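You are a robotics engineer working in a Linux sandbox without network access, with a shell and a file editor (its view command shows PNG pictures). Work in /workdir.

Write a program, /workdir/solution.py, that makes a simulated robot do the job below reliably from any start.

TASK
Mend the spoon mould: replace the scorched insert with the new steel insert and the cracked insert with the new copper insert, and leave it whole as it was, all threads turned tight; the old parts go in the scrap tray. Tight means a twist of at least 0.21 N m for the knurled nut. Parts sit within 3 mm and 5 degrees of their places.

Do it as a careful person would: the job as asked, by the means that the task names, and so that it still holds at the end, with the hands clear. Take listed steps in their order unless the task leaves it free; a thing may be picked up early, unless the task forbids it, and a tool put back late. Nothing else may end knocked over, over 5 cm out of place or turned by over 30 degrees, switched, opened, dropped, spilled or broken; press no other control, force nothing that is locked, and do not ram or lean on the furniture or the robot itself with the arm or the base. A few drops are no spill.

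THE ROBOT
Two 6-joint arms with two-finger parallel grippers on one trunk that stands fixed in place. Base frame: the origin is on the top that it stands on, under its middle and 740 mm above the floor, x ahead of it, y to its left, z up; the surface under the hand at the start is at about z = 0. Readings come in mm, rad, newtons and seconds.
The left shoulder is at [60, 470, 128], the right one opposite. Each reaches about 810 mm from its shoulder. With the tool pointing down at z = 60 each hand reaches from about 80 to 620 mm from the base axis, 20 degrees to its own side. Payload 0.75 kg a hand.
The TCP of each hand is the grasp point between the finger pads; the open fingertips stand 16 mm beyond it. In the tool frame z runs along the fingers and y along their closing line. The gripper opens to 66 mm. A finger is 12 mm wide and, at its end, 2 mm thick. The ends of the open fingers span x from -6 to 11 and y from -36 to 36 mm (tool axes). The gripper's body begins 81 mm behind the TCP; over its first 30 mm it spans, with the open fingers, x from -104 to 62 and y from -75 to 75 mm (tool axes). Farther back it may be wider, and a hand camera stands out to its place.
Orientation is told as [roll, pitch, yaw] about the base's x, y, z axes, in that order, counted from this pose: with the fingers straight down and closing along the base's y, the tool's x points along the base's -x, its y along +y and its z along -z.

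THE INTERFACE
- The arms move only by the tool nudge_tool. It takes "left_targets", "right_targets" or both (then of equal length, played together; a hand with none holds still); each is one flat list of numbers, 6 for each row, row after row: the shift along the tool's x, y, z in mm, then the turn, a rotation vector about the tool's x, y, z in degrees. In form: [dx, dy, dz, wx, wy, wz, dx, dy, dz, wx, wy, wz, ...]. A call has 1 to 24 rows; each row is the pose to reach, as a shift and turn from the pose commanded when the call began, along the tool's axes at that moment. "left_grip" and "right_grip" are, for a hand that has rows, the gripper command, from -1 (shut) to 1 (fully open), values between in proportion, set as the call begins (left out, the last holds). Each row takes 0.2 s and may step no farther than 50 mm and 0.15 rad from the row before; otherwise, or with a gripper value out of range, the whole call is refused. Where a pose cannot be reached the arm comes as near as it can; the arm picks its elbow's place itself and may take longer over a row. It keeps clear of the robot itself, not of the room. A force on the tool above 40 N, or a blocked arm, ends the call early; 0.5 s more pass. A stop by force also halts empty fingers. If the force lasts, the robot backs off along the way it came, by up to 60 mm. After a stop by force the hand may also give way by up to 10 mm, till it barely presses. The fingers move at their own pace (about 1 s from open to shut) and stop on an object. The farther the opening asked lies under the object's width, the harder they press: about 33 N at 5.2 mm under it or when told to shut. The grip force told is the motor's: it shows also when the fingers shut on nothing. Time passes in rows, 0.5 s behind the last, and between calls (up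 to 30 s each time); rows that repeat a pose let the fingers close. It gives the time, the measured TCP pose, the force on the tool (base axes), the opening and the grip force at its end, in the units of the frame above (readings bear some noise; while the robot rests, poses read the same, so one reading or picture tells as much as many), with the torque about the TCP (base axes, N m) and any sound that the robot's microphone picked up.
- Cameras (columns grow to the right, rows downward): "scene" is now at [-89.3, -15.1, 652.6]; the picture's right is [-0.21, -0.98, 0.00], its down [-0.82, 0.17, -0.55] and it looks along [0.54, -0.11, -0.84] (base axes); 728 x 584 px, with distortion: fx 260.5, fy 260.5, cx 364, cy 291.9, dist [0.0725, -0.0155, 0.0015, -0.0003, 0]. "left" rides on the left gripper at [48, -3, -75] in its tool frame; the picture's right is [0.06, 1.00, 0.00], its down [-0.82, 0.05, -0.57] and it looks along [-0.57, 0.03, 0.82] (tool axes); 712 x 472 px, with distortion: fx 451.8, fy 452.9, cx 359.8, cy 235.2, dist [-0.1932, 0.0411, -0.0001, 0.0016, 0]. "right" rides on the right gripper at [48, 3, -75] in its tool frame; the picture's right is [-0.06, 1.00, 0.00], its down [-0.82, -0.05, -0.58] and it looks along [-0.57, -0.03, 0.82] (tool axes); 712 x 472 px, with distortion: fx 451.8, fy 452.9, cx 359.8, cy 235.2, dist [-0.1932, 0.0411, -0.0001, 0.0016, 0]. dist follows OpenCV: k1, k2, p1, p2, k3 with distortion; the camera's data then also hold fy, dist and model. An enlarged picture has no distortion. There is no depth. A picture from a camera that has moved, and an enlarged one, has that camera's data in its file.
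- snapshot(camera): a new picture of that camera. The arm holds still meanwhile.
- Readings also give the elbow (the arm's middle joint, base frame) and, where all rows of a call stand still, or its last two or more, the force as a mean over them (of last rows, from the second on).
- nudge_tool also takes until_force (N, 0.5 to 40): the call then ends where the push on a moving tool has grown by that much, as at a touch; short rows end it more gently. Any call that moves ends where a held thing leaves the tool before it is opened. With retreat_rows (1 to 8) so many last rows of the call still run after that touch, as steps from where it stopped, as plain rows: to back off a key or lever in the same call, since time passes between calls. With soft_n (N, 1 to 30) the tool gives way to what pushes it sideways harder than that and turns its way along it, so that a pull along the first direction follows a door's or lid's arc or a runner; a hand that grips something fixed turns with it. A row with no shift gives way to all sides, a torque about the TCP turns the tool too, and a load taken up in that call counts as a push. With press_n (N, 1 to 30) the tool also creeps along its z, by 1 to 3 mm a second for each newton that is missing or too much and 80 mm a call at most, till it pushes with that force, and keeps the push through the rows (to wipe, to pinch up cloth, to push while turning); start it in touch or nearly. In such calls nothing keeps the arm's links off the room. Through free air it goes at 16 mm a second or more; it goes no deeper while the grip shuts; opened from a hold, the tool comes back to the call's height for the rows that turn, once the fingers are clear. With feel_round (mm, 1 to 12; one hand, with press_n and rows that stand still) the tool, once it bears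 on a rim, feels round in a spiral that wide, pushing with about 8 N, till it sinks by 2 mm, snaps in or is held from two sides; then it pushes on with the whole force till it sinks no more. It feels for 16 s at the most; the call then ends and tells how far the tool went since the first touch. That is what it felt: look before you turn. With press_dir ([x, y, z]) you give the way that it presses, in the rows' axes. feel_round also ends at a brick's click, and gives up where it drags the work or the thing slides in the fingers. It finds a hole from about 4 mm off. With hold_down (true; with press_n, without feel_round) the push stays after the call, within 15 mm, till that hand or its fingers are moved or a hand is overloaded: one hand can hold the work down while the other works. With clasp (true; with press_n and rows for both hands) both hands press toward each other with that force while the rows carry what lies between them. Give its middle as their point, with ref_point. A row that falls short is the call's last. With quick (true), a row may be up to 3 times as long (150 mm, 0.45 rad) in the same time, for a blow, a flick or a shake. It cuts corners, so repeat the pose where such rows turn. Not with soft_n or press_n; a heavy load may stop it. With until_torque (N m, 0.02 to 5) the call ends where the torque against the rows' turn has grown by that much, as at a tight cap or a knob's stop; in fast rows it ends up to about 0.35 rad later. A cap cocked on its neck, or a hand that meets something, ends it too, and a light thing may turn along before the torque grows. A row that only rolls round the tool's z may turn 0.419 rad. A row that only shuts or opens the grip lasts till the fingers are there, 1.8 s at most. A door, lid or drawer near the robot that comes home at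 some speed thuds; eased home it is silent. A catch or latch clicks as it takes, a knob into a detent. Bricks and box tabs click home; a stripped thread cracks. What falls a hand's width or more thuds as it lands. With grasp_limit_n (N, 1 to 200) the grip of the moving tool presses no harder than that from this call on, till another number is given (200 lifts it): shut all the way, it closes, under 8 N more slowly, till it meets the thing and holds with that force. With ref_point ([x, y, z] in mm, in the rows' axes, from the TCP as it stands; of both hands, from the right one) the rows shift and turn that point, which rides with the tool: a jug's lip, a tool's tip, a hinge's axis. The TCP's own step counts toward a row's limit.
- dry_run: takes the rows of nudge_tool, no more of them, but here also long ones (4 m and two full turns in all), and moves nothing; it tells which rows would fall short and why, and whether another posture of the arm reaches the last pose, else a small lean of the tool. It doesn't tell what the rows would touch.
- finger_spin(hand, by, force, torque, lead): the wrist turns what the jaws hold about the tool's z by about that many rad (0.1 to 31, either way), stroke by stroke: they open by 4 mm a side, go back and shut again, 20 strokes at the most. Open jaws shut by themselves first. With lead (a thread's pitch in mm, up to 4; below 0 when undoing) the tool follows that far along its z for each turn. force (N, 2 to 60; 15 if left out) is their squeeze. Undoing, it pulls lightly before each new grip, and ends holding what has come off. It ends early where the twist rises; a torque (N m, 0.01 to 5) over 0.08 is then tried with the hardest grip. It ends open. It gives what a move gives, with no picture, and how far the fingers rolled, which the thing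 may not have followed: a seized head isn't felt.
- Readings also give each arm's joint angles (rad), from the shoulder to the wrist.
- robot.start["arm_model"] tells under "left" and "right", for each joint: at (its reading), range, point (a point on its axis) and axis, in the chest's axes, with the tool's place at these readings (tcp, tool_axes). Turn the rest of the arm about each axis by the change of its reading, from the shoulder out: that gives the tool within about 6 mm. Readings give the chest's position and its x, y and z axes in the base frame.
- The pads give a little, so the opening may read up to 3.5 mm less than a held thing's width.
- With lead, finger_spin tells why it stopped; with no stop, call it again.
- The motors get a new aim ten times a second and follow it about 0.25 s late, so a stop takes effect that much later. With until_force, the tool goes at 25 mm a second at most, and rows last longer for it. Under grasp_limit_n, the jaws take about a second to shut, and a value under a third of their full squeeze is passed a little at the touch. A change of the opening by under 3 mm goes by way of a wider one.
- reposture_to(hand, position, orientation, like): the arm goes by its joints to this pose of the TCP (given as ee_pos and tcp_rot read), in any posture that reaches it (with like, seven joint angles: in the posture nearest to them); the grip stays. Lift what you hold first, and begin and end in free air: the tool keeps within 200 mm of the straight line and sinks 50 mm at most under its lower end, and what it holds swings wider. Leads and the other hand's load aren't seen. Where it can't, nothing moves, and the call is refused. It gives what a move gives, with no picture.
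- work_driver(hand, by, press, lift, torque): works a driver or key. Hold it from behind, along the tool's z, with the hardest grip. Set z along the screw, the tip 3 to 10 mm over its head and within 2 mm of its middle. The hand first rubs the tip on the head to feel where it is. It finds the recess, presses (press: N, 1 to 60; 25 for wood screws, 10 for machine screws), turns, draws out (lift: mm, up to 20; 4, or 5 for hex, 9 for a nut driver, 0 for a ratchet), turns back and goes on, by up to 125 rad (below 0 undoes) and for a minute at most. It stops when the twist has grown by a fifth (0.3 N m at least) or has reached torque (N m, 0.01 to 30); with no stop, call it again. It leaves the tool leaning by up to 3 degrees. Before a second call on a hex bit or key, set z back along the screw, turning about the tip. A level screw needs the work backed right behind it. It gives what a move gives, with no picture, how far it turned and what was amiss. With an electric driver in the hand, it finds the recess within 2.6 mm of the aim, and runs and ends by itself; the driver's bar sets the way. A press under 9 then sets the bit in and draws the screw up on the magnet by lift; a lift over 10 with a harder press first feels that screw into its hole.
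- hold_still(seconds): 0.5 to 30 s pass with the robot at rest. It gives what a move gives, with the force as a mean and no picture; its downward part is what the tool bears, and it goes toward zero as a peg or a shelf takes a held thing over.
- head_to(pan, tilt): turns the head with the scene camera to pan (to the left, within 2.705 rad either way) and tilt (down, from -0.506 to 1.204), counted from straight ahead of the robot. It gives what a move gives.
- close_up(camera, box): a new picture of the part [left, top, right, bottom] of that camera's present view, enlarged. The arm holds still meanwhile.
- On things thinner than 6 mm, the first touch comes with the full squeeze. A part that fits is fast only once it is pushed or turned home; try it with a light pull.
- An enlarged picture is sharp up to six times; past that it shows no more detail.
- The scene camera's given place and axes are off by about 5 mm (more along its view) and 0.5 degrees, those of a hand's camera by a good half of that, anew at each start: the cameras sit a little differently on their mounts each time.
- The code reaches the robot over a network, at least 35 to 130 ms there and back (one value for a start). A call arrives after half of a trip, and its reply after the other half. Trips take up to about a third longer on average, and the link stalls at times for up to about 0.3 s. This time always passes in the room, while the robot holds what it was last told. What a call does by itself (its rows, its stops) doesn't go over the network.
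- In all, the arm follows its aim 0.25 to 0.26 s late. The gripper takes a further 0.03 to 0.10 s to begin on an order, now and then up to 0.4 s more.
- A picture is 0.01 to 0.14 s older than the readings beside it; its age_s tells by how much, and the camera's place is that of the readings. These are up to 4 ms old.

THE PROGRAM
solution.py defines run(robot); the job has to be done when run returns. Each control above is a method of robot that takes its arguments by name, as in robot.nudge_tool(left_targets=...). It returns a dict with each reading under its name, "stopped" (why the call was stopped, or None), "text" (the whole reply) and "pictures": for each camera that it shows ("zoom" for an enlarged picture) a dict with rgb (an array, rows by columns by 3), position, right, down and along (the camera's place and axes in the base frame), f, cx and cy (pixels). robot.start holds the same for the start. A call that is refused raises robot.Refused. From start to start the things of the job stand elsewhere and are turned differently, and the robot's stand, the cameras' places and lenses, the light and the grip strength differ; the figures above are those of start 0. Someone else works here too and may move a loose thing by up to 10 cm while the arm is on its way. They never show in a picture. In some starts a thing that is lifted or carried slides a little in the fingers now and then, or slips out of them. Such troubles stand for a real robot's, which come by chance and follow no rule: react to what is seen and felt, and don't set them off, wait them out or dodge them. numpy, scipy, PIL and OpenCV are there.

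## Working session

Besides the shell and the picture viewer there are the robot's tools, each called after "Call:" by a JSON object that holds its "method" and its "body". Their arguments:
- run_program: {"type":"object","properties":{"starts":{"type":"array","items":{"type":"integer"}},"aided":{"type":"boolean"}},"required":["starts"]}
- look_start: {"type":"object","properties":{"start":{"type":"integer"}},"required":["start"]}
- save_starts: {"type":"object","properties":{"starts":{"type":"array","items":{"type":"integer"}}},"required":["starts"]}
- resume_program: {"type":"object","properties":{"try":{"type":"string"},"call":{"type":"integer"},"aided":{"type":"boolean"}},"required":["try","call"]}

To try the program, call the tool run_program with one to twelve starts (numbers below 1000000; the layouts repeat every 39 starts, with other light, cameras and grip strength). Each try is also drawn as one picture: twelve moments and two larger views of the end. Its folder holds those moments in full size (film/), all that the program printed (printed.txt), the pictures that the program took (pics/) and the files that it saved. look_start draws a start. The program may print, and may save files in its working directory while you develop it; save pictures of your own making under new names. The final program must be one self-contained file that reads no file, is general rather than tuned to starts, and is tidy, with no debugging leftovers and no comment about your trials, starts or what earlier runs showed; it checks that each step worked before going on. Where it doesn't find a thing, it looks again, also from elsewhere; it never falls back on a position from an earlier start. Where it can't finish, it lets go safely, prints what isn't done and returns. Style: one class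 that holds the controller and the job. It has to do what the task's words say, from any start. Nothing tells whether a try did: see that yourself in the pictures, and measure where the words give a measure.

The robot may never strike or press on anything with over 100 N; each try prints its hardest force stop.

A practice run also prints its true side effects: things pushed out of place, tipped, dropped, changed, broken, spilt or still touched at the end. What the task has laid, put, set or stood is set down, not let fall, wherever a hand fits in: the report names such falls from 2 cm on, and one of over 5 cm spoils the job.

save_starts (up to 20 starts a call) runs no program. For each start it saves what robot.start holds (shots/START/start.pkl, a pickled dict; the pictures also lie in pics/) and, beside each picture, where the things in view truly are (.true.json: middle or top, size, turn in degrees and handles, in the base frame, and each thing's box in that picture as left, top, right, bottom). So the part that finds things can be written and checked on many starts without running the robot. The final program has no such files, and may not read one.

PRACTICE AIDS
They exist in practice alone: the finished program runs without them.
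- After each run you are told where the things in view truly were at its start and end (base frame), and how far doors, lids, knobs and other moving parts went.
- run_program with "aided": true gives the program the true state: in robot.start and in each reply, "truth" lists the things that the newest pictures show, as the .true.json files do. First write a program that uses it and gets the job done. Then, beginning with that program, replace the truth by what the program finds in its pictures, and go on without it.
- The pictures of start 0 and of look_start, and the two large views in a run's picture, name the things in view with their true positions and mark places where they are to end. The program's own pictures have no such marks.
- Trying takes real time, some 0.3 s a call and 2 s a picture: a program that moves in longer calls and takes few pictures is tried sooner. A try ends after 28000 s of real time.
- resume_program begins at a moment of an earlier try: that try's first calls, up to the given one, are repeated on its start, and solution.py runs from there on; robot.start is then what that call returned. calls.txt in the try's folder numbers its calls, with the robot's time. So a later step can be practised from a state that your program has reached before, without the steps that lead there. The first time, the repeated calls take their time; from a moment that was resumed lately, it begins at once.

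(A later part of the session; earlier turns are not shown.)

```bash
cd /workdir; cat src/e_job.py | sed -n 1,520p
```

```text
    # ------------------------------------------------------------ seeing where things are

    def pieces(self, but=None):
        """The shapes of the mould as far as it is put together."""
        return [(BOLSTER, self.mould), *((part.shape, part.place) for part in self.parts
                                         if part.seated and part is not but)]

    def loose(self, but=None):
        held = [arm.held for arm in self.arms]
        return [part for part in self.parts if not part.seated and part.place is not None
                and not any(part is other for other in (but, *held))]

    def things(self, but):
        """The shapes of the mould and of each thing that is known to lie about."""
        return [self.pieces(but), *([(part.shape, part.place)] for part in (self.tray, *self.loose(but))
                                    if part is not but and part.place is not None and not part.lost)]

    def screens(self, part):
        return sum(self.things(part), [])

    def held_pieces(self, arm):
        return [(arm.held.shape, self.held_at(arm))] if arm.held else []

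    def place_mould(self, place):
        for part in self.parts:
            if part.seated:
                part.place = place @ (part.seat if self.mould is None else inverse(self.mould) @ part.place)
        self.mould = place

    def place_part(self, part, place):
        part.place, part.lost = place, False
        if part.seat is not None:
            offset = (inverse(self.mould @ part.seat) @ place)[:3, 3]
            part.seated = np.linalg.norm(offset[:2]) < 5 and offset[2] < part.entry and tilt_of(place) < 15

    def scan_mould(self):
        return self.scan(moved(self.mould, (0, 0, 50)), 175)

    def match_mould(self, view, pivot, spread, screens=(), tries=2000):
        """Moves the view's camera to where the mould is seen from. Returns how well it fits."""
        motion, score = fit(view, self.pieces(), pivot, spread, screens, tries)
        if score > 0.45:
            view.pose = inverse(motion) @ view.pose
        return score

    def sight(self, arm):
        """Corrects the hand's pose from how its camera sees the mould. Returns the view."""
        view, hand = self.glance(arm), self.hand(arm)
        if arm.held:
            require(self.check_grip(arm, view), f"the {arm.held.name} is not seen in the hand")
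            if arm.held.long:
                return self.sight_from_head(arm)
        spread, tries = ((2, 2, 2, 1, 1, 1), 2000) if arm.sighted else ((6, 6, 6, 3, 3, 3), 20000)
        score = self.match_mould(view, pose(hand[:3, 3]), spread, self.held_pieces(arm), tries)
        arm.sighted = score > 0.55
        require(arm.sighted, "the mould is not where it was")
        self.correct(arm, view.pose @ inverse(arm.mount))
        return view

    def sight_from_head(self, arm):
        """The same for a hand whose camera sees little but the long part that it holds."""
        view, hand = self.scan_mould(), self.hand(arm)
        held, gripper = self.held_pieces(arm), [(GRIPPER, hand)]
        score = self.match_mould(view, self.mould, (0.7, 0.7, 0.2, 0.05, 0.05, 0.15), held + gripper)
        require(score > 0.45, "the mould is not where it was")
        motion, score = fit(view, held, held[0][1], (2, 2, 1, 0.1, 0.2, 0.7), gripper)
        require(score > 0.45, f"the {arm.held.name} is not seen over the mould")
        self.correct(arm, motion @ hand)
        return view

    def holds(self, arm):
        return arm.width - 5 < self.opening(arm) < arm.width + 4

    def check_grip(self, arm, view):
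        """Finds how the held part lies in the fingers. Returns whether it is seen there."""
        part, hand = arm.held, self.hand(arm)
        require(self.holds(arm), f"the {part.name} has slipped out")
        place, score = refine(view, part.shape, self.held_at(arm), hand,
                              [(1, 0.7, 1, 0.7, 1.5, 0.7), (4, 1, 4, 1, 8, 1)])
        if score > 0.4:
            arm.in_hand = inverse(hand) @ place
        return score > 0.4

    def observe(self, arm, part, near):
        """Measures a part's pose with the hand's camera, against the mould if it sits in it."""
        if part.seated:
            view, spreads = self.sight(arm), [(1, 1, 0.5, 0.5, 0.5, 0.5), (2, 2, 6, 4, 4, 2)]
            if part.shape is NUT:
                spreads[0] = (0.4, 0.4, 4, 0.3, 0.3, 0)
        elif near:
            view, spreads = self.glance(arm), [(1.5, 1.5, 1.5, 2, 2, 1)]
        else:
            view, spreads = self.glance(arm), [(7, 7, 4, 3, 3, 3), (10, 10, 12, 8, 8, 4)]
        place, score = refine(view, part.shape, part.place, part.place @ middle_of(part), spreads,
                              self.screens(part) + self.held_pieces(arm), 2000 if near else 8000)
        if score < 0.44:
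            part.lost, part.seated = True, False
            raise RuntimeError(f"the {part.name} is not where it was")
        part.place = place

    # ------------------------------------------------------------ searching

    def survey(self):
        """Finds the mould, the board, the tray and the new inserts, and sights both hands."""
        for arm in self.arms:
            self.rest(arm)
            arm.calibrated = arm.calibrated or self.calibrate(arm)
        self.readings = self.robot.head_to(pan=-0.1, tilt=1.0)
        self.head = make_view(self.robot.snapshot(camera="scene")["pictures"]["scene"])
        self.find_mould()
        view = self.scan(*TABLE_VIEWS[0])
        boards = [refine(view, BOARD, guess, guess, [(3, 3, 1, 0.3, 0.3, 1)], self.pieces())
                  for guess in sweep(view, BOARD, BOARD_TOP, 0, "green", 3)]
        require(boards, "the board is not found")
        self.board = level(max(boards, key=score_of)[0], 0)
        for part in (self.tray, self.steel, self.copper):
            self.locate(part)
        for part in self.parts:
            part.arm = self.right
        for nut in self.nuts:
            nut.arm = min(self.arms, key=lambda arm: distance_from(arm, nut.place))
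            roll = wrist_roll(nut.arm, self.mould @ nut.seat @ nut.grip)[1]
            nut.seat = nut.seat @ turn("z", np.degrees(np.clip(roll, -2.6, 2.6) - roll))
            nut.place = self.mould @ nut.seat
        for arm, nut in zip(self.arms, self.nuts):
            self.travel(arm, self.mould @ shift(*nut.seat[:3, 3] * [1.3, 0, 2.3])
                        @ turn("z", yaw_of(nut.seat)) @ FROM_ABOVE)
            self.sight(arm)

    def views(self, near=None):
        """Pictures to search, each with whether it is the head's; the hands look last."""
        self.rest(*self.arms)
        for centre, reach in ([] if near is None else [((*near[:2, 3], 20), 200)]) + TABLE_VIEWS:
            yield self.scan(centre, reach), True
        for arm, side in ((self.right, -1), (self.left, 1)):
            for x, y, yaw in ((380, 200, 0), (200, 260, 90), (380, 60, 0), (260, 40, 90)):
                if not arm.held:
                    self.travel(arm, shift(x, side * y, 200) @ turn("z", side * yaw) @ FROM_ABOVE)
                    yield self.glance(arm), False

    def find_mould(self):
        """Finds the mould, and tilts and lifts the head's camera so that it stands on the board."""
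        shape, top, floor, colour = ((PLATE, 16, 51, "blue") if self.plate.seated
                                     else (BOLSTER, 21, BOARD_TOP, "grey"))
        known = self.mould
        for view, from_head in self.views(known):
            guesses = [level(guess @ turn("z", 180 * (guess[1, 0] > 0)), BOARD_TOP)
                       for guess in sweep(view, shape, top, floor, colour, 3)]
            found = [(None, 0)]
            for guess in guesses if known is None else [known, *guesses]:
                self.place_mould(guess)
                motion, score = fit(self.scan_mould() if from_head else view, self.pieces(), guess,
                                    (3, 3, 4, 0.5, 0.5, 1.5), tries=4000)
                found.append((motion @ guess, score))
                if score > 0.68:
                    break
            seen, score = max(found, key=score_of)
            if score > 0.48:
                self.place_mould(level(seen, BOARD_TOP))
                if from_head:
                    self.head_fix = self.mould @ inverse(seen) @ self.head_fix
                for arm in self.arms:
                    arm.sighted = False
                return
            if known is not None:
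                self.place_mould(known)
        raise RuntimeError("the mould is not found")

    def recognise(self, view, part, guess):
        """The pose near a guess that best explains the picture, its score, and how much it explains."""
        spread, twins = (3, 3, 2, 2, 2, 3), [IDENTITY]
        if part.shape is INSERT:
            spread, twins = (3, 3, 2, 5, 5, 3), [IDENTITY, turn("z", 180)]
        if part.lost and part.shape is not TRAY:
            spread = (4, 4, 5, 10, 5, 3) if part.long else (3, 3, 4, 9, 9, 9)
            twins += [shift(z=16) @ FROM_ABOVE] * (part.shape is PLATE)
        found, eye = [], view.pose[:3, 3]
        for twin in twins:
            place, _ = refine(view, part.shape, guess @ twin, guess @ middle_of(part), [spread],
                              self.screens(part), 3000)
            points, steps = visible_edges([(part.shape, place)], eye, self.screens(part))
            in_sight = len(points) / len(visible_edges([(part.shape, place)], eye)[0])
            coloured = colour_share(view, part.colour, part.shape, place)
            score = np.mean(evidence(view, points, steps)) * min(1, in_sight + 0.4) * min(1, 0.2 + 2 * coloured)
            found.append((place, score, (score - 0.45) * len(points)))
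        return max(found, key=merit_of)

    def guesses(self, view, part):
        """Rough poses of a part: flat on the table or, if it was lost, in its seat or anyhow."""
        barred = robot_obstacles(self.arms) + leaflet_obstacles(self.board)[1:]
        found = sweep(view, part.shape, part.size[2], 4, part.colour, 10)
        if part.lost and part.shape is not TRAY:
            found += [] if part.seat is None else [self.mould @ part.seat]
            for guess in sweep_tumbled(view, part.shape, stances_of(part), part.colour, barred, 14):
                found.extend(resting_poses(part.shape, guess, view.pose[:3, 3], self.solids(part)))
        return [guess for guess in found if distance_to(guess, robot_obstacles(self.arms)) > 0]

    def search(self, part):
        """Looks for a part among the edges that nothing else explains. Returns whether it is found."""
        for view, from_head in self.views(part.place):
            strange, found = without(view, self.things(part)), []
            for guess in self.guesses(strange, part):
                place, score, _ = result = self.recognise(view, part, guess)
                edges = visible_edges([(part.shape, place)], view.pose[:3, 3], self.screens(part))
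                if score > 0.35 and evidence(strange, *edges)[1] > 0.25:
                    found.append(result)
            found = sorted(found, key=merit_of)[-3:]
            if from_head:
                found = [self.recognise(self.scan(place[:3, 3], 160 + 40 * part.long), part, place)
                         for place, _, _ in found]
            place, score, _ = max(found, key=merit_of, default=(None, 0, 0))
            if score > 0.58:
                if part.shape is not INSERT and part.place is not None and place[:, 0] @ part.place[:, 0] < 0:
                    place = place @ turn("z", 180)
                self.place_part(part, place)
                if not part.seated:
                    part.place = grounded(part.shape, place, view.pose[:3, 3], self.solids(part))
                return True
        return False

    def locate(self, part):
        require(self.search(part), f"the {part.name} is not found")

    def review(self):
        """Makes sure that the loose things still lie where they did, and looks for those that don't."""
        for part in sorted([self.tray, *self.loose()], key=lambda part: not part.lost):
            self.rest(*self.arms)
            if not part.lost:
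                view = self.scan(part.place[:3, 3], 160 + 40 * part.long)
                part.lost = score_of(self.recognise(view, part, part.place)) < 0.52
            if part.lost:
                self.search(part)

    def identify_inserts(self):
        """Tells the scorched insert from the cracked one, and which way round each lies."""
        self.rest(*self.arms)
        view = self.scan_mould()
        require(self.match_mould(view, self.mould, (2, 2, 1, 0.2, 0.2, 0.3)) > 0.5,
                "the mould is not where it was")
        pockets = []
        for part in (self.scorched, self.cracked):
            spins = {spin: fit(view, [(INSERT, part.place @ turn("z", spin))], part.place,
                               (1, 1, 0.3, 0.3, 0.3, 0.5), self.pieces(part))[1] for spin in (0, 180)}
            pockets.append((colour_share(view, "brown", INSERT, part.place),
                            part.seat @ turn("z", max(spins, key=spins.get))))
        pockets.sort(key=lambda pocket: -pocket[0])
        require(pockets[0][0] > pockets[1][0] + 0.2, "neither insert looks scorched")
        for old, new, (_, seat) in zip((self.scorched, self.cracked), (self.steel, self.copper), pockets):
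            old.seat, old.place, new.seat = seat, self.mould @ seat, seat
            old.grip = new.grip = turn("z", yaw_of(seat)) @ new.grip

    # ------------------------------------------------------------ making room

    def fixtures(self):
        return [*robot_obstacles(self.arms), *leaflet_obstacles(self.board),
                obstacle(self.mould, (125, 45), 30), obstacle(self.mould, (120, 28), 86),
                obstacle(self.tray.place, (65, 85), 36)]

    def solids(self, but):
        """The table and all that stands on it, in closer outline."""
        return [*robot_obstacles(self.arms), obstacle(IDENTITY, (900, 900), 0),
                obstacle(self.board, (310, 95), BOARD_TOP),
                *(block for pieces in self.things(but) for piece in pieces for block in solids_of(*piece))]

    def obstacles(self, but=None, reserved=True):
        blocks = self.fixtures()
        for part in self.loose(but):
            blocks += blocks_of(part, part.place)
        for part in self.parts:
            if reserved and part.spot is not None and part is not but:
                blocks += blocks_of(part, part.spot)
        return blocks

    def best_spot(self, part, holds, blocks, near):
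        spots, room = free_spots(part, holds, blocks, self.board)
        for best in np.argsort(effort(spots, near) - room):
            if all(can_reach(arm, spots[best] @ grip) for arm, grip in holds):
                return spots[best], room[best]
        return None, 0

    def make_room(self):
        """Reserves spots for handing inserts over, for the plate and for the frame.

        A new insert that leaves too little room for the two is moved.
        """
        self.plate.spot = self.frame.spot = None
        holds = [(arm, self.steel.grip) for arm in self.arms]
        spot, _ = self.best_spot(self.steel, holds, self.obstacles(), shift(150, 150))
        self.relay = [] if spot is None else blocks_of(self.steel, spot)
        for blocks in (self.obstacles(), self.fixtures()):
            spots = free_spots(self.plate, [(self.right, self.plate.grip)], blocks + self.relay, self.board)
            self.plate.spot, self.frame.spot, room = best_pair(self.plate, *spots, self.mould)
            if room > 14:
                break
        require(room > 0, "there is no room for the plate and the frame")
        reserved = blocks_of(self.plate, self.plate.spot) + blocks_of(self.frame, self.frame.spot)
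        for arm in self.arms:
            if arm.held:
                self.park(arm)
        for part in self.loose():
            if clearance(part.place[None], footprint(part), reserved)[0] < 10:
                self.park(self.pick(part))

    # ------------------------------------------------------------ handling parts

    def proper_grasp(self, part):
        """The arm and the grip to take an upright part with from above, its own arm if there is room."""
        if part.seated:
            return part.arm, part.grip
        spins = np.arange(0, 360, 30 if part.shape is NUT else 180)
        hands = np.array([part.place @ turn("z", spin) @ part.grip for spin in spins])
        free = way_in(hands, part.width, self.solids(part)) > 0.5
        options = []
        for arm in self.arms:
            room = np.minimum(hand_room(arm, hands, part, self.obstacles(part, False)), AMPLE_ROOM)
            direct = (arm is part.arm) & ((spins == 0) | (part.shape is NUT)) & (room > 0)
            worth = room + 100 * direct - 0.5 * np.abs(wrist_roll(arm, hands)[1])
            options += [(worth[index], arm, spins[index]) for index in np.flatnonzero(free | (room > 0))
                        if can_reach(arm, hands[index])]
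        if not options or tilt_of(part.place) > 15:
            return None
        _, arm, spin = max(options, key=lambda option: option[0])
        if part.shape is NUT:
            part.place, spin = part.place @ turn("z", spin), 0
        return arm, turn("z", spin) @ part.grip

    def makeshift_grasp(self, part):
        """The arm, grip and width that best serve to get a tumbled or cramped part out and upright."""
        options = []
        for width, grips in pinches(part):
            grips = grips[(part.place @ grips)[:, 2, 2] < -0.5]
            grips = grips[hand_air(grips, width, solids_of(part.shape, IDENTITY)) > 0.5]
            room = way_in(part.place @ grips, width, self.solids(part) + leaflet_obstacles(self.board))
            grips, room = grips[room > 1], room[room > 1]
            costs = (righting(part, grips, width)[1] + 0.3 * np.abs((grips @ shift(z=12))[:, 0, 3])
                     + 20 * np.arccos(-(part.place @ grips)[:, 2, 2].clip(-1, 1))
                     + 4 * np.maximum(5 - room, 0))
            options += [(cost + self.chance.normal(0, 2), grip, width) for cost, grip in zip(costs, grips)]
        for _, grip, width in sorted(options, key=lambda option: option[0]):
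            for arm in sorted(self.arms, key=lambda arm: distance_from(arm, part.place)):
                if can_reach(arm, part.place @ grip) and can_reach(arm, part.place @ grip @ LOOKOUT):
                    return arm, grip, width
        return None

    def approach(self, arm, part, grip, opening):
        """Brings the open fingers round a part, looking at it from far and from near."""
        if part.seated and part.shape is NUT:
            part.place = level(self.mould @ part.seat, part.place[2, 3])
        self.travel(arm, part.place @ grip @ LOOKOUT, opening)
        self.observe(arm, part, near=False)
        self.glide(arm, part.place @ grip @ shift(z=-27))
        self.observe(arm, part, near=True)
        self.settle(arm, part.place @ grip @ shift(z=-22), 1.5)
        self.glide(arm, part.place @ grip, pace=6)
        self.settle(arm, part.place @ grip, 0.8)

    def grasp(self, arm, part, width, opening=0):
        arm.width = width
        self.send(arm, [arm.aim], opening)
        if arm.makeshift:
            arm.width = max(width, self.opening(arm))
        require(self.holds(arm), f"the fingers did not close on the {part.name}")
        arm.angles = self.joint_angles(arm)

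    def entry_height(self, part):
        return (self.mould @ part.seat)[2, 3] + part.entry

    def raise_held(self, arm, height):
        """Lifts the held part that high, or lets go of it if it is stuck."""
        part = arm.held
        if not self.lift(arm, height):
            require(self.holds(arm), f"the {part.name} has slipped out")
            self.release(arm)
            raise RuntimeError(f"the {part.name} is stuck")

    def take(self, part, arm, grip, width=None):
        """Grasps a part and lifts it clear of where it lies; with a width, in a makeshift grip."""
        arm.makeshift, width = width is not None, width or part.width
        self.approach(arm, part, grip, opening_for(width))
        if part.seated and part.shape is NUT:
            self.unscrew(arm, part)
        else:
            self.grasp(arm, part, width)
        arm.held, arm.in_hand, arm.empty_sag = part, inverse(self.hand(arm)) @ part.place, arm.sag
        arm.in_hand[1, 3] = inverse(grip)[1, 3]
        underside = moved(part.place, footprint(part))[:, 2].max()
        self.raise_held(arm, 18 + (self.entry_height(part) if part.seated else underside))
        part.seated = False
        require(self.holds(arm), f"the {part.name} has slipped out")
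        return arm

    def drag(self, part):
        """Puts the shut fingertips on a part that is too cramped to grasp, and pulls it into the open."""
        solids, pulls = self.solids(part), np.array([shift(*pull) for pull in circle(35, sides=16)])
        pull = pulls[np.argmax(clearance(pulls @ part.place, footprint(part) + [0, 0, 14], solids)), :3, 3]
        over = shift(z=14) @ pose((part.place @ middle_of(part))[:3, 3] + [0, 0, part.size[2]])
        hands = np.array([over @ turn("z", yaw) @ FROM_ABOVE for yaw in range(0, 360, 30)])
        rooms = [hand_room(arm, hands, part, solids) - 0.02 * distance_from(arm, hands) for arm in self.arms]
        side, index = peak_of(np.array(rooms))
        arm, grip = self.arms[side], inverse(part.place) @ hands[index]
        self.travel(arm, hands[index] @ LOOKOUT, 66)
        self.observe(arm, part, near=False)
        self.drive(arm, plan(arm, [part.place @ grip @ shift(z=-15)], 6), True, opening=0)
        self.settle(arm, part.place @ grip @ shift(z=-15), 1.5)
        self.feel(arm, plan(arm, [part.place @ grip @ shift(z=30)], 3), push=8)
        part.lost = True
        self.send(arm, [shift(*pull * share) @ arm.aim for share in np.linspace(0, 1, 12)], press_n=8)
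        arm.aim, arm.angles, arm.anchored = self.reading(arm), self.joint_angles(arm), False
        self.glide(arm, shift(z=50) @ self.hand(arm), free=False)

    def pick(self, part):
        """Picks a part up, after setting it upright if need be, and returns the arm that holds it."""
        for _ in range(6):
            for arm in self.arms:
                if arm.held is part and not arm.makeshift:
                    return arm
                if arm.held:
                    self.park(arm)
            if part.lost:
                self.locate(part)
            if not part.seated:
                part.place = grounded(part.shape, part.place, part.place[:3, 3] + [0, 0, 1], self.solids(part))
            grasp = self.proper_grasp(part) or self.makeshift_grasp(part)
            if grasp:
                self.take(part, *grasp)
            else:
                self.drag(part)
        raise RuntimeError(f"the {part.name} can't be set upright")

    def fetch(self, part):
        """Gets a part into its own arm the right way round, by way of the table if it must."""
        for _ in range(3):
            arm = self.pick(part)
            seen = self.check_grip(arm, self.glance(arm))
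            askew = difference(arm.in_hand @ part.grip, IDENTITY)
            if seen and arm is part.arm and np.linalg.norm(askew[3:]) < 0.2:
                return arm
            self.park(arm)
        raise RuntimeError(f"the {part.name} can't be taken the right way round")

    def release(self, arm):
        part = arm.held
        self.relax(arm)
        self.place_part(part, self.held_at(arm))
        self.send(arm, [arm.aim], opening=opening_for(arm.width))
        arm.held, arm.sag = None, arm.empty_sag
        arm.angles = self.joint_angles(arm)
        self.glide(arm, self.hand(arm) @ shift(z=-40), pace=8)

    def set_down(self, arm, spot):
        """Puts the held part down on a spot and makes sure that it lies there."""
        part = arm.held
        self.travel(arm, shift(z=25) @ spot @ inverse(arm.in_hand))
        self.check_grip(arm, self.glance(arm))
        self.glide(arm, shift(z=10) @ spot @ inverse(arm.in_hand))
        self.feel(arm, plan(arm, [shift(z=-14) @ spot @ inverse(arm.in_hand)], 3), push=8)
        require(self.held_at(arm)[2, 3] < spot[2, 3] + 8, f"the {part.name} met something where it was to lie")
        self.release(arm)
        if tilt_of(spot) > 10:
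            part.lost = True
            self.locate(part)
        else:
            self.observe(arm, part, near=False)

    def parking_terms(self, arm):
        """Stances, further holds, obstacles and least room for putting the held part down, best first."""
        part = arm.held
        own, present = [(part.arm, part.grip)], self.obstacles(part, reserved=False)
        if not arm.makeshift:
            return [(IDENTITY, own, self.obstacles(part) + self.relay, 14),
                    (IDENTITY, own, self.obstacles(part), 5), (IDENTITY, own, present, 3),
                    (IDENTITY, [], present, 3)]
        stances = [righting(part, [inverse(arm.in_hand)], arm.width, lean)[0][0] for lean in (85, 46, 22)]
        return [(stance, holds, present, least) for stance in stances for holds, least in ((own, 14), ([], 3))]

    def parking_pose(self, arm):
        part = arm.held
        near = shift(x=-100) @ self.held_at(arm) if part.spot is None else part.spot
        for stance, holds, blocks, least in self.parking_terms(arm):
            spot, room = self.best_spot(part, [(arm, stance @ inverse(arm.in_hand)), *holds], blocks, near)
            if room > least:
                return spot @ stance
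        raise RuntimeError(f"there is no room for the {part.name}")

    def park(self, arm):
        """Puts the held part on a free spot, as upright as it can and within reach of its own arm."""
        part = arm.held
        if arm.makeshift:
            self.check_grip(arm, self.glance(arm))
        self.set_down(arm, self.parking_pose(arm))
        part.spot = None

    def height_over_seat(self, part, place):
        """The highest that the middle of either end of a part is over its seat."""
        ends = np.outer([-1, 1], [part.size[0] / 2, 0, 0])
        return moved(inverse(self.mould @ part.seat) @ place, ends)[:, 2].max()

    def lower(self, arm, path):
        """Lowers the held part by feel. Returns how high it then is over its seat."""
        self.feel(arm, path)
        require(self.check_grip(arm, self.glance(arm)), f"the {arm.held.name} is not seen in the hand")
        return self.height_over_seat(arm.held, self.held_at(arm))

    def enter(self, arm, part, aside):
        """Lines the held part up over its seat and slips it in. Returns whether it went in.

        A long part is taken a little farther, to make sure that neither end hangs on a stud.
        """
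        mouth = self.mould @ part.seat @ shift(*aside, part.entry)
        lever = max(10, part.size[0] / 2)
        self.glide(arm, poised(arm, mouth @ inverse(arm.in_hand), 10))
        self.settle(arm, poised(arm, mouth @ inverse(arm.in_hand), 7), 1.0, lever)
        self.sight(arm)
        self.settle(arm, poised(arm, mouth @ inverse(arm.in_hand), 6), 0.55, lever)
        step = shoulder_step(arm, arm.angles, -3)
        height = self.lower(arm, [arm.angles + count * step for count in range(2, 6)])
        if height > part.entry - 3 or not part.long:
            return height < part.entry - 3
        deeper = level(self.held_at(arm), self.held_at(arm)[2, 3] - 6)
```

```bash
cd /workdir; sed -n 520,740p src/e_job.py
```

```text
        deeper = level(self.held_at(arm), self.held_at(arm)[2, 3] - 6)
        return self.lower(arm, plan(arm, [deeper @ inverse(arm.in_hand)], 3.5)) < height - 3

    def seat(self, part):
        """Puts a part into its seat in the mould; a nut comes to rest where the thread begins."""
        if part.long:
            self.find_mould()
        arm = self.fetch(part)
        seat = self.mould @ part.seat
        home = THREAD_LENGTH if part.shape is NUT else 0
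        aback = shift(x=-12 * (part.shape is NUT))
        self.travel(arm, seat @ shift(z=part.entry + 22) @ inverse(arm.in_hand) @ aback)
        self.sight(arm)
        for count in range(12):
            aside = 0.7 * (count > 2) * np.array([np.cos(2.4 * count), np.sin(2.4 * count)])
            if self.enter(arm, part, aside):
                height = self.lower(arm, plan(arm, [seat @ shift(z=home - 9) @ inverse(arm.in_hand)], 4))
                if height < min(home + 7, (home + part.entry) / 2):
                    break
            self.relax(arm)
            self.raise_held(arm, self.entry_height(part) + 10)
        else:
            raise RuntimeError(f"the {part.name} does not go into its seat")
        self.release(arm)
        part.seated, part.place = True, seat @ shift(z=home)
        require(self.check_seat(arm, part, home) < 2.7, f"the {part.name} does not sit right")

    def check_seat(self, arm, part, height=0):
        """Backs the hand away from a part. Returns how far it is from being so high over its seat."""
        self.travel(arm, part.place @ part.grip @ LOOKOUT)
        self.observe(arm, part, near=False)
        miss = difference(self.mould @ part.seat @ shift(z=height), part.place)
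        return np.abs(miss * [1, 1, 1, 54, 54, 54]).max()

    # ------------------------------------------------------------ the nuts

    def roll(self, arm, end, rise=0, **options):
        """Turns the wrist alone until it is at the end, counted clockwise from its middle."""
        sense = -np.sign(arm.axes[5, 2])
        start, before = arm.angles[5] * sense, arm.aim
        count = int(abs(end - start) / 0.41) + 1
        aims = [before @ shift(z=-rise * share) @ turn("z", np.degrees((end - start) * share))
                for share in np.arange(1, count + 1) / count]
        stopped = self.send(arm, aims + aims[-1:], **options)
        arm.angles = self.joint_angles(arm)
        if stopped:
            arm.aim = before @ turn("z", np.degrees(arm.angles[5] * sense - start))
        return stopped

    def regrip(self, arm, nut, end, squeeze=4):
        """Lets go of the nut, winds the wrist back to the end and takes hold again."""
        self.send(arm, [arm.aim], opening=nut.width + 11)
        require(not self.roll(arm, end), "the wrist was stopped")
        place = nut.place @ turn("z", yaw_of(self.hand(arm)) - yaw_of(nut.place))
        self.settle(arm, place @ nut.grip, 1.0, 5)
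        self.grasp(arm, nut, nut.width, nut.width - squeeze)

    def stroke(self, arm, nut, sense, **options):
        """Turns a nut by nearly a turn, clockwise for sense 1. Returns why it stopped, if it did."""
        seat = self.mould @ nut.seat
        self.regrip(arm, nut, -sense * ROLL_LIMIT)
        stopped = self.roll(arm, sense * ROLL_LIMIT, -sense * STROKE, **options)
        height = self.height_over_seat(nut, nut.place) - sense * STROKE
        nut.place = seat @ shift(z=np.clip(height, 0, THREAD_LENGTH))
        return stopped

    def screw(self, arm, nut, strokes):
        """Turns a nut down by at most so many strokes. Returns whether it met resistance."""
        return any(self.stroke(arm, nut, 1, until_torque=0.12) for _ in range(strokes))

    def unscrew(self, arm, nut):
        """Turns a nut off its thread, and ends holding it."""
        left = THREAD_LENGTH + 1 - self.height_over_seat(nut, nut.place)
        for _ in range(max(1, int(np.ceil(left / STROKE)))):
            require(not self.stroke(arm, nut, -1), f"the {nut.name} does not turn")
        nut.place = nut.place @ turn("z", yaw_of(self.hand(arm)) - yaw_of(nut.place))

    def leave_nut(self, arm, nut):
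        """Lets go of a nut on its thread. Returns how far it is seen to be from the plate."""
        self.relax(arm)
        self.send(arm, [arm.aim], opening=nut.opening)
        arm.angles = self.joint_angles(arm)
        self.glide(arm, self.hand(arm) @ shift(z=-30), pace=8)
        return self.check_seat(arm, nut)

    def run_down(self, nut):
        """Turns a nut down its thread until it is close over the plate."""
        arm = nut.arm
        if not nut.seated:
            self.seat(nut)
        self.approach(arm, nut, nut.grip, nut.opening)
        height = min(self.height_over_seat(nut, nut.place), THREAD_LENGTH)
        bound = self.screw(arm, nut, int(height / STROKE))
        gone_down = self.leave_nut(arm, nut) < 4.5
        if bound and not gone_down:
            self.seat(nut)
        require(gone_down, f"the {nut.name} has not gone down its thread")

    def tighten(self, nut, twist=TIGHT):
        """Turns a nut until it bears, then on in small steps until the wrist reads that twist."""
        arm = nut.arm
        self.approach(arm, nut, nut.grip, nut.opening)
        self.screw(arm, nut, 3)
        self.regrip(arm, nut, -2, squeeze=nut.width)
        peak = 0
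        for _ in range(70):
            require(not self.send(arm, [arm.aim @ turn("z", 3)]), "the wrist was stopped")
            torque = self.readings[arm.side + "_ft_torque"][2]
            peak = max(peak, torque)
            if peak >= twist or peak > max(0.7 * twist, torque + 0.2):
                break
        require(self.leave_nut(arm, nut) < 3.2, f"the {nut.name} does not bear on the plate")
        require(peak > 0.7 * twist, f"the {nut.name} is not tight")

    # ------------------------------------------------------------ the job

    def take_off(self, part):
        if part.seated and part.long:
            self.review()
        self.park(self.pick(part))

    def scrap(self, part):
        """Lays an old insert into its half of the tray."""
        arm = self.pick(part)
        if arm is not part.arm:
            arm = self.fetch(part)
        spot = shift(0, 32 if part is self.scorched else -32, TRAY_FLOOR)
        spot = min((spot, spot @ turn("z", 180)),
                   key=lambda spot: abs(wrist_roll(arm, self.tray.place @ spot @ inverse(arm.in_hand))[1]))
        self.travel(arm, shift(z=100) @ self.tray.place @ spot @ inverse(arm.in_hand))
        self.observe(arm, self.tray, near=False)
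        self.set_down(arm, level(self.tray.place, BOARD_TOP) @ spot)

    def inspect(self):
        """Takes the hands clear and looks the finished work over."""
        self.find_mould()
        self.review()
        for part in (self.scorched, self.cracked):
            if part.lost or gap(moved(part.place, footprint(part)), outline_of(self.tray)).max() > 0:
                self.scrap(part)
        self.rest(*self.arms)

    def steps(self):
        left, right = self.nuts
        return [("finding the things", self.survey), ("making room", self.make_room),
                *((f"taking off the {part.name}", self.take_off, part)
                  for part in (left, right, self.plate, self.frame)),
                ("telling the inserts apart", self.identify_inserts),
                ("scrapping the scorched insert", self.scrap, self.scorched),
                ("fitting the steel insert", self.seat, self.steel),
                ("scrapping the cracked insert", self.scrap, self.cracked),
                *((f"fitting the {part.name}", self.seat, part)
                  for part in (self.copper, self.frame, self.plate, left, right)),
                *((f"running the {nut.name} down", self.run_down, nut) for nut in (left, right)),
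                ("turning the right nut snug", self.tighten, right, SNUG),
                *((f"tightening the {nut.name}", self.tighten, nut) for nut in (left, right)),
                ("the last check", self.inspect)]

    def get_clear(self, arm):
        """Takes a hand up from where a step broke off; it keeps what it still holds."""
        self.relax(arm)
        part = arm.held
        if part and self.holds(arm):
            self.raise_held(arm, max(self.held_at(arm)[2, 3] + 5, CLEAR_HEIGHT - 10))
            part.seated = False
            return
        if part:
            part.place, part.seated, part.lost = self.held_at(arm), False, True
            arm.held, arm.sag = None, arm.empty_sag
        self.send(arm, [arm.aim], opening=np.clip(self.opening(arm) + 12, 43, 66))
        rise = max(CLEAR_HEIGHT + 25 - self.hand(arm)[2, 3], 5)
        self.glide(arm, shift(z=rise) @ self.hand(arm), pace=8, free=False)

    def recover(self):
        """Gets the hands clear and finds everything anew."""
        for arm in self.arms:
            if not arm.resting:
                self.get_clear(arm)
        if self.tray.place is not None:
            self.find_mould()
            self.review()

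    def give_up(self):
        """Puts down what the hands hold and takes them away."""
        for arm in self.arms:
            if not arm.resting:
                self.get_clear(arm)
            if arm.held:
                self.park(arm)
        self.rest(*self.arms)

    def attempt(self, name, step, *arguments):
        """Does a step, over again if something goes wrong. Returns whether it was done."""
        for count in range(ATTEMPTS):
            try:
                if count:
                    self.recover()
                step(*arguments)
                return True
            except (RuntimeError, ValueError, self.robot.Refused) as trouble:
                print(f"While {name}: {trouble}.")
        return False

    def mend(self):
        steps = self.steps()
        while steps and self.attempt(*steps[0]):
            del steps[0]
        if steps:
            self.attempt("letting go", self.give_up)
        print("Not done: " + ", ".join(step[0] for step in steps) if steps else "The mould is mended.")


def run(robot):
    MouldMender(robot).mend()
```

```bash
cd /workdir; cat src/d_control.py; cat src/b_arm.py
```

```text
class MouldMender:
    """The controller of both arms and the job that they do."""

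    def __init__(self, robot):
        self.robot, self.readings = robot, robot.start
        self.left, self.right = self.arms = [make_arm(side, robot.start) for side in ("left", "right")]
        for arm in self.arms:
            arm.aim, arm.angles = self.reading(arm), self.joint_angles(arm)
        self.head, self.head_fix = None, IDENTITY
        self.mould = self.board = None
        self.tray = make_part("scrap tray", TRAY, "red")
        self.nuts = [make_part(f"{side} nut", NUT, "black", shift(x, 0, 61) @ turn("z", outward))
                     for side, x, outward in (("left", -102, 180), ("right", 102, 0))]
        self.plate = make_part("sprue plate", PLATE, "blue", shift(z=45))
        self.frame = make_part("retainer frame", FRAME, "grey", shift(z=29))
        self.scorched = make_part("scorched insert", INSERT, "brown", shift(-43, 0, 22))
        self.cracked = make_part("cracked insert", INSERT, "grey", shift(43, 0, 22))
        self.steel = make_part("steel insert", INSERT, "grey")
        self.copper = make_part("copper insert", INSERT, "copper")
        self.parts = [*self.nuts, self.plate, self.frame, self.scorched, self.cracked, self.steel,
                      self.copper]
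        self.relay, self.chance = [], np.random.default_rng(0)

    # ------------------------------------------------------------ where the hands are

    def reading(self, arm):
        rotation = Rotation.from_euler("xyz", self.readings[arm.side + "_tcp_rot"]).as_matrix()
        return pose(self.readings[arm.side + "_ee_pos"], rotation) @ POINTING_DOWN

    def joint_angles(self, arm):
        """The angles that go with the tool's reading, corrected by what the cameras have shown."""
        told = np.array(self.readings[arm.side + "_joint angles"])[JOINTS]
        return solve(arm, self.reading(arm), told) + arm.bias

    def hand(self, arm):
        return hand_at(arm, self.joint_angles(arm))

    def held_at(self, arm):
        return self.hand(arm) @ arm.in_hand

    def opening(self, arm):
        return self.readings[arm.side + "_width"]

    def push(self, arm):
        """How hard the hand presses down; below zero it pulls up."""
        return self.readings[arm.side + "_wrist_force"][2]

    def correct(self, arm, hand):
        """Shares the error of the hand's pose out among the joints and the arm's stand."""
        for _ in range(3):
            slopes = np.hstack([forward(arm, self.joint_angles(arm))[1], np.eye(6)[:, :3]])
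            error = difference(hand, self.hand(arm))
            step = DOUBT * np.linalg.lstsq(slopes * DOUBT, error, rcond=None)[0]
            arm.bias, arm.angles = arm.bias + step[:6], arm.angles + step[:6]
            arm.offset = arm.offset + step[6:]

    # ------------------------------------------------------------ moving

    def send(self, arm, aims, opening=None, **options):
        """Commands the tool through these poses. Returns why it was stopped, if it was."""
        rows = [inverse(arm.aim) @ aim for aim in aims]
        options[arm.side + "_targets"] = [
            float(value) for row in rows for value in (*row[:3, 3], *np.degrees(rotation_vector(row)))]
        if opening is not None:
            options[arm.side + "_grip"] = float(opening / 33 - 1)
        self.readings = self.robot.nudge_tool(**options)
        arm.aim = aims[-1]
        if self.readings["stopped"]:
            arm.aim, arm.angles, arm.anchored = self.reading(arm), self.joint_angles(arm), False
        return self.readings["stopped"]

    def anchor(self, arm):
        """Sets the commanded pose outright; all rows count from it, and a stop leaves it in doubt."""
        arm.anchored = True
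        orientation = Rotation.from_matrix((arm.aim @ POINTING_DOWN)[:3, :3]).as_euler("xyz")
        self.readings = self.robot.reposture_to(
            hand=arm.side, position=arm.aim[:3, 3].tolist(), orientation=orientation.tolist(),
            like=list(self.readings[arm.side + "_joint angles"]))
        arm.angles = self.joint_angles(arm)

    def drive(self, arm, path, free, opening=None):
        """Takes the arm through joint angles, each command leading by the joint's sag and slack.

        Both are learnt from where the arm comes to rest, but only in free air.
        """
        aims, heading = [], np.zeros(6)
        for angles in path:
            moving = np.abs(angles - arm.angles) > STILL
            heading = np.where(moving, np.sign(angles - arm.angles), heading)
            arm.angles = np.where(moving, angles, arm.angles)
            aims.append(forward(arm, arm.angles - arm.bias + arm.sag + arm.slack * heading)[0])
        aims = as_rows(arm.aim, aims)
        for first in range(0, len(aims), 24):
            stopped = self.send(arm, aims[first:first + 24], opening)
            require(not stopped, f"the {arm.side} arm was {stopped}")
        if free:
            require(self.push(arm) < 18, f"the {arm.side} hand has met something")
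            reached = self.joint_angles(arm)
            short = arm.angles - reached
            short -= 0.5 * np.clip(short, -2 * SCATTER, 2 * SCATTER)
            slack = np.clip(arm.slack + 0.35 * short * heading, 0.5 * SLACK, 2 * SLACK)
            arm.sag = np.clip(arm.sag + short - (slack - arm.slack) * heading, -0.07, 0.07)
            arm.slack, arm.angles = slack, reached
            require(np.abs(short).max() < 0.1, f"the {arm.side} arm did not get where it was sent")

    def glide(self, arm, goal, pace=12, free=True):
        self.drive(arm, plan(arm, [goal], pace), free)

    def feel(self, arm, path, lag=5, push=12):
        """Steps through joint angles, up or down. Returns whether it got through.

        It stops where the hand lags that far behind, or has begun to press down that much harder.
        """
        lightest = np.inf
        for angles in path:
            self.drive(arm, [angles], free=False)
            behind = abs(hand_at(arm, angles)[2, 3] - self.hand(arm)[2, 3])
            if behind > lag or self.push(arm) > (min(lightest + push, 20) if behind > 2 else 20):
                return False
            lightest = min(lightest, max(self.push(arm), 0))
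        return True

    def lift(self, arm, height):
        """Takes up the held part's weight with the shoulder, then raises it that high.

        A part in its proper grip is levelled on the way. Returns whether it came.
        """
        start, place = self.hand(arm)[2, 3], self.held_at(arm)
        if arm.makeshift:
            goal = shift(z=height - moved(place, arm.held.shape.points)[:, 2].min()) @ self.hand(arm)
        else:
            goal = level(place, height) @ inverse(arm.in_hand)
        while self.hand(arm)[2, 3] < start + 1.5:
            if self.push(arm) < -26 or hand_at(arm, arm.angles)[2, 3] > start + 35:
                return False
            self.drive(arm, [arm.angles + shoulder_step(arm, arm.angles, 3)], free=False)
        reached = self.joint_angles(arm)
        arm.sag, arm.angles = arm.sag + arm.angles - reached, reached
        return self.feel(arm, plan(arm, [goal], 6), lag=14)

    def relax(self, arm):
        """Takes the command back to where the arm is, so that it no longer pushes."""
        arm.angles = self.joint_angles(arm)
        self.drive(arm, [arm.angles], free=False)

    def settle(self, arm, goal, tolerance=0.55, lever=40):
        """Edges the hand up to a goal in free air, moving as few of the sticky joints as it can.

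        The miss is taken just beyond the fingertips; a turn counts as at the end of the lever.
        """
        goal = in_reach(arm, goal) @ shift(z=20)
        weights = np.array([1, 1, 0.3, 35, 35, lever])
        for _ in range(14):
            arm.angles = self.joint_angles(arm)
            place, slopes = forward(arm, arm.angles)
            miss = difference(goal, place @ shift(z=20)) * weights
            if np.linalg.norm(miss) < tolerance:
                break
            slopes[:3] += np.cross(slopes[3:].T, 20 * place[:3, 2]).T
            self.drive(arm, [arm.angles + best_step(slopes * weights[:, None], miss)] * 2, free=True)

    def travel(self, arm, goal, opening=None):
        """Takes the hand up, over everything on the table and down to a goal."""
        if goal is not arm.rest:
            self.rest(self.left if arm is self.right else self.right)
        arm.resting = False
        if not arm.anchored:
            self.anchor(arm)
        here = self.hand(arm)
        route = [here, goal]
        if np.linalg.norm(difference(goal, here) * [1, 1, 0, 0, 0, 150]) > 25:
            points = np.vstack([hand_outline(66), (0, 0, 27),
                                *([moved(arm.in_hand, arm.held.shape.points)] if arm.held else [])])
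            height = CLEAR_HEIGHT - min((points @ end[2, :3]).min() for end in route)
            ends = [shift(z=max(0, height - end[2, 3])) @ end for end in route]
            route[1:1] = [ends[0], off_mast(ends[0]), off_mast(ends[1]), ends[1]]
        goals = [after for before, after in zip(route, route[1:]) if np.abs(after - before).max() > 1e-6]
        self.drive(arm, plan(arm, goals, 30), True, opening)

    def rest(self, *arms):
        """Takes arms out of the way of each other and of the head's camera."""
        for arm in arms:
            if not arm.resting:
                self.travel(arm, arm.rest)
                arm.resting = True

    # ------------------------------------------------------------ taking pictures

    def calibrate(self, arm):
        """Finds how the hand camera sits on its mount from where it sees the open fingers."""
        view = find_edges(make_view(self.robot.snapshot(camera=arm.side)["pictures"][arm.side]))
        view.pose = arm.mount
        motion, score = fit(view, [(FINGERS, IDENTITY)], arm.mount, (2, 2, 2, 0.3, 0.3, 0.3))
        if score > 0.7:
            arm.mount = inverse(motion) @ arm.mount
        return score > 0.7

    def glance(self, arm):
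        view = make_view(self.robot.snapshot(camera=arm.side)["pictures"][arm.side])
        view.pose = self.hand(arm) @ arm.mount
        mask_fingers(view, arm.mount, self.opening(arm))
        return find_edges(view)

    def scan(self, centre, reach):
        """An enlarged picture, from the head, of what lies within reach of a point."""
        centre = moved(inverse(self.head_fix @ self.head.pose), centre)
        middle = project(self.head, centre)
        half = np.array([1, 0.8]) * reach * self.head.focal / centre[2]
        middle = np.clip(middle, half, [self.head.width, self.head.height] - half)
        box = [int(round(value)) for value in (*(middle - half), *(middle + half))]
        view = make_view(self.robot.close_up(camera="scene", box=box)["pictures"]["zoom"])
        view.pose = self.head_fix @ view.pose
        return find_edges(view)


# ---------------------------------------------------------------- the arms

JOINTS = [0, 1, 3, 4, 5, 6]
SLACK = np.array([2.7, 15.5, 6.0, 2.0, 2.8, 3.2]) / 1000
SCATTER = np.array([1.2, 2.0, 2.0, 2.5, 3.0, 4.0]) / 1000
DOUBT = np.r_[np.radians([0.6, 0.5, 0.6, 1.8, 1.5, 2.4]), 4, 4, 1.5]
STILL = 0.0003
ROLL_LIMIT = 2.92
HAND_LENGTH, WRIST_REACH, LADEN_REACH, CLEAR_HEIGHT = 200, 588, 562, 105
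POINTING_DOWN = turn("y", 180)
FROM_ABOVE = turn("x", 180)


def make_arm(side, start):
    """An arm's kinematics, with room for what is learnt about it while it works."""
    links, chest = start["arm_model"][side], np.array(start["chest position"])
    axes = np.array(links["axis"])[JOINTS]
    sign = 1 if side == "left" else -1
    camera = np.array([[0.0598 * sign, 0.9982, 0], [-0.8169, 0.0489 * sign, -0.5746],
                       [-0.5736, 0.0343 * sign, 0.8184]]).T
    pivots = np.array(links["point"])[JOINTS] + chest
    tool_axes = Rotation.from_matrix(np.array(links["tool_axes"]).T).as_matrix()
    return SimpleNamespace(
        side=side, zero=np.array(links["at"])[JOINTS], limits=np.array(links["range"])[JOINTS],
        axes=axes / np.linalg.norm(axes, axis=1)[:, None], pivots=pivots, shoulder=pivots[1],
        tool=pose(links["tcp"] + chest, tool_axes),
        mount=pose((47.65, -2.9 * sign, -75.6), Rotation.from_matrix(camera).as_matrix()),
        rest=shift(300, 440 * sign, 220) @ POINTING_DOWN,
        aim=None, angles=None, sag=np.zeros(6), slack=SLACK.copy(),
        empty_sag=None, bias=np.zeros(6), offset=np.zeros(3), calibrated=False, sighted=False,
        anchored=False, resting=False, held=None, in_hand=None, width=0, makeshift=False)


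def forward(arm, angles):
    """The tool's pose and its Jacobian at these joint angles."""
    rotations = Rotation.from_rotvec(arm.axes * (angles - arm.zero)[:, None]).as_matrix()
    place, axes, pivots = IDENTITY, [], []
    for axis, pivot, rotation in zip(arm.axes, arm.pivots, rotations):
        axes.append(place[:3, :3] @ axis)
        pivots.append(moved(place, pivot))
        place = place @ pose(pivot - rotation @ pivot, rotation)
    place = place @ arm.tool
    return place, np.hstack([np.cross(axes, place[:3, 3] - np.array(pivots)), axes]).T


def solve(arm, goal, angles):
    """The joint angles near the given ones that bring the tool to the goal."""
    for _ in range(40):
        place, jacobian = forward(arm, angles)
        step = np.linalg.lstsq(jacobian, difference(goal, place), rcond=None)[0]
        angles = angles + step * min(1, 0.4 / (np.abs(step).max() + 1e-12))
        if np.abs(step).max() < 1e-5:
            break
    return angles


def wrist_roll(arm, hands):
    """The bearing of upright hands from the shoulder, and their turn from the wrist's middle."""
    toward = hands[..., :2, 3] - arm.shoulder[:2]
    bearing = np.arctan2(toward[..., 1], toward[..., 0])
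    return bearing, (np.arctan2(hands[..., 1, 0], hands[..., 0, 0]) - bearing) % (2 * np.pi) - np.pi


def posture(arm, goal):
    """Joint angles for a goal, with the elbow up and the wrist's roll within half a turn."""
    bearing, roll = wrist_roll(arm, goal)
    seed = np.array([bearing * arm.axes[0, 2], 0.3, 1.5, 0, 1.3, roll * np.sign(arm.axes[5, 2])])
    angles = solve(arm, goal, seed)
    angles[5] = (angles[5] + np.pi) % (2 * np.pi) - np.pi
    return angles


def leaned(arm, goal):
    """The goal, with the tool leaning outward as far as the arm needs to reach it.

    A heavy load shortens the reach: in a stretched arm, friction reads as a large force.
    """
    reach = LADEN_REACH if arm.held and arm.held.long else WRIST_REACH
    for _ in range(40):
        toward = arm.shoulder - moved(goal, (0, 0, -HAND_LENGTH))
        if np.linalg.norm(toward) < reach:
            break
        axis = np.cross(toward, goal[:3, 2])
        lean = Rotation.from_rotvec(axis / np.linalg.norm(axis) * 0.01).as_matrix()
        goal = pose(goal[:3, 3], lean @ goal[:3, :3])
    return goal


def distance_from(arm, places):
    return np.linalg.norm(places[..., :2, 3] - arm.shoulder[:2], axis=-1)


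def best_step(slopes, miss):
    """The step of joints that promises the least miss, given that any joint that moves scatters."""
    options = []
    for choice in range(1, 64):
        chosen = (choice >> np.arange(6)) % 2 > 0
        step = np.zeros(6)
        step[chosen] = np.linalg.lstsq(slopes[:, chosen], miss, rcond=0.01)[0]
        cost = ((miss - slopes @ step) ** 2).sum() + 0.5 * ((slopes * SCATTER * chosen) ** 2).sum()
        options.append((cost, choice, step))
    return min(options)[2]


def hand_at(arm, angles):
    return shift(*arm.offset) @ forward(arm, angles)[0]


def in_reach(arm, hand):
    """A pose of the hand in the arm's own terms, leaning if it has to."""
    return leaned(arm, shift(*-arm.offset) @ hand)


def can_reach(arm, hand):
    """Whether the hand gets to a pose with little lean, a bent wrist and no joint at its end."""
    angles = posture(arm, in_reach(arm, hand))
    spare = np.minimum(angles - arm.limits[:, 0], arm.limits[:, 1] - angles)
    return (np.linalg.norm(difference(hand, hand_at(arm, angles)) * [1, 1, 1, 10, 10, 10]) < 1.5
            and spare.min() > 0.12 and angles[4] > 0.4)


def off_mast(hand):
    """The nearest pose at which the gripper can turn without meeting the head's mast."""
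    distance = np.linalg.norm(hand[:2, 3])
    return shift(*(hand[:2, 3] * max(0, 200 / distance - 1))) @ hand


def plan(arm, goals, pace):
    """Joint angles that take the hand along straight lines through the goals, pace apart."""
    path = [arm.angles]
    for goal in goals:
        goal = in_reach(arm, goal)
        first, last = path[-1], posture(arm, goal)
        start, slopes = forward(arm, first)
        line, way = goal[:3, 3] - start[:3, 3], last - first
        count = np.ceil(max(np.linalg.norm(line) / pace, np.linalg.norm(slopes[3:] @ way) / 0.1, 0.1))
        shares = np.arange(1, count + 1) / count
        if count > 2 and pace > 10:
            shares = np.r_[0.3 / count, shares[:-1], 1 - 0.4 / count, 1 - 0.1 / count, 1]
        for share in shares:
            between = first + share * way
            place = pose(start[:3, 3] + share * line, forward(arm, between)[0][:3, :3])
            path.append(solve(arm, leaned(arm, place), between))
    return path[1:]


def as_rows(start, aims):
    """The same poses, with more between them where a step is too long for one row."""
    rows = []
    for before, after in zip([start, *aims], aims):
        step = difference(inverse(before) @ after, IDENTITY)
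        count = int(max(np.linalg.norm(step[:3]) / 48, np.linalg.norm(step[3:]) / 0.14)) + 1
        rows.extend(before @ twists(np.outer(np.arange(1, count + 1) / count, step)))
    return rows


def shoulder_step(arm, angles, rise):
    """The turn of the shoulder alone that raises the tool by that much."""
    return np.eye(6)[1] * rise / forward(arm, angles)[1][2, 1]


def poised(arm, hand, height):
    """The pose above a hand's pose from which the shoulder alone brings it down there."""
    angles = posture(arm, in_reach(arm, hand))
    return hand_at(arm, angles + shoulder_step(arm, angles, height))
```

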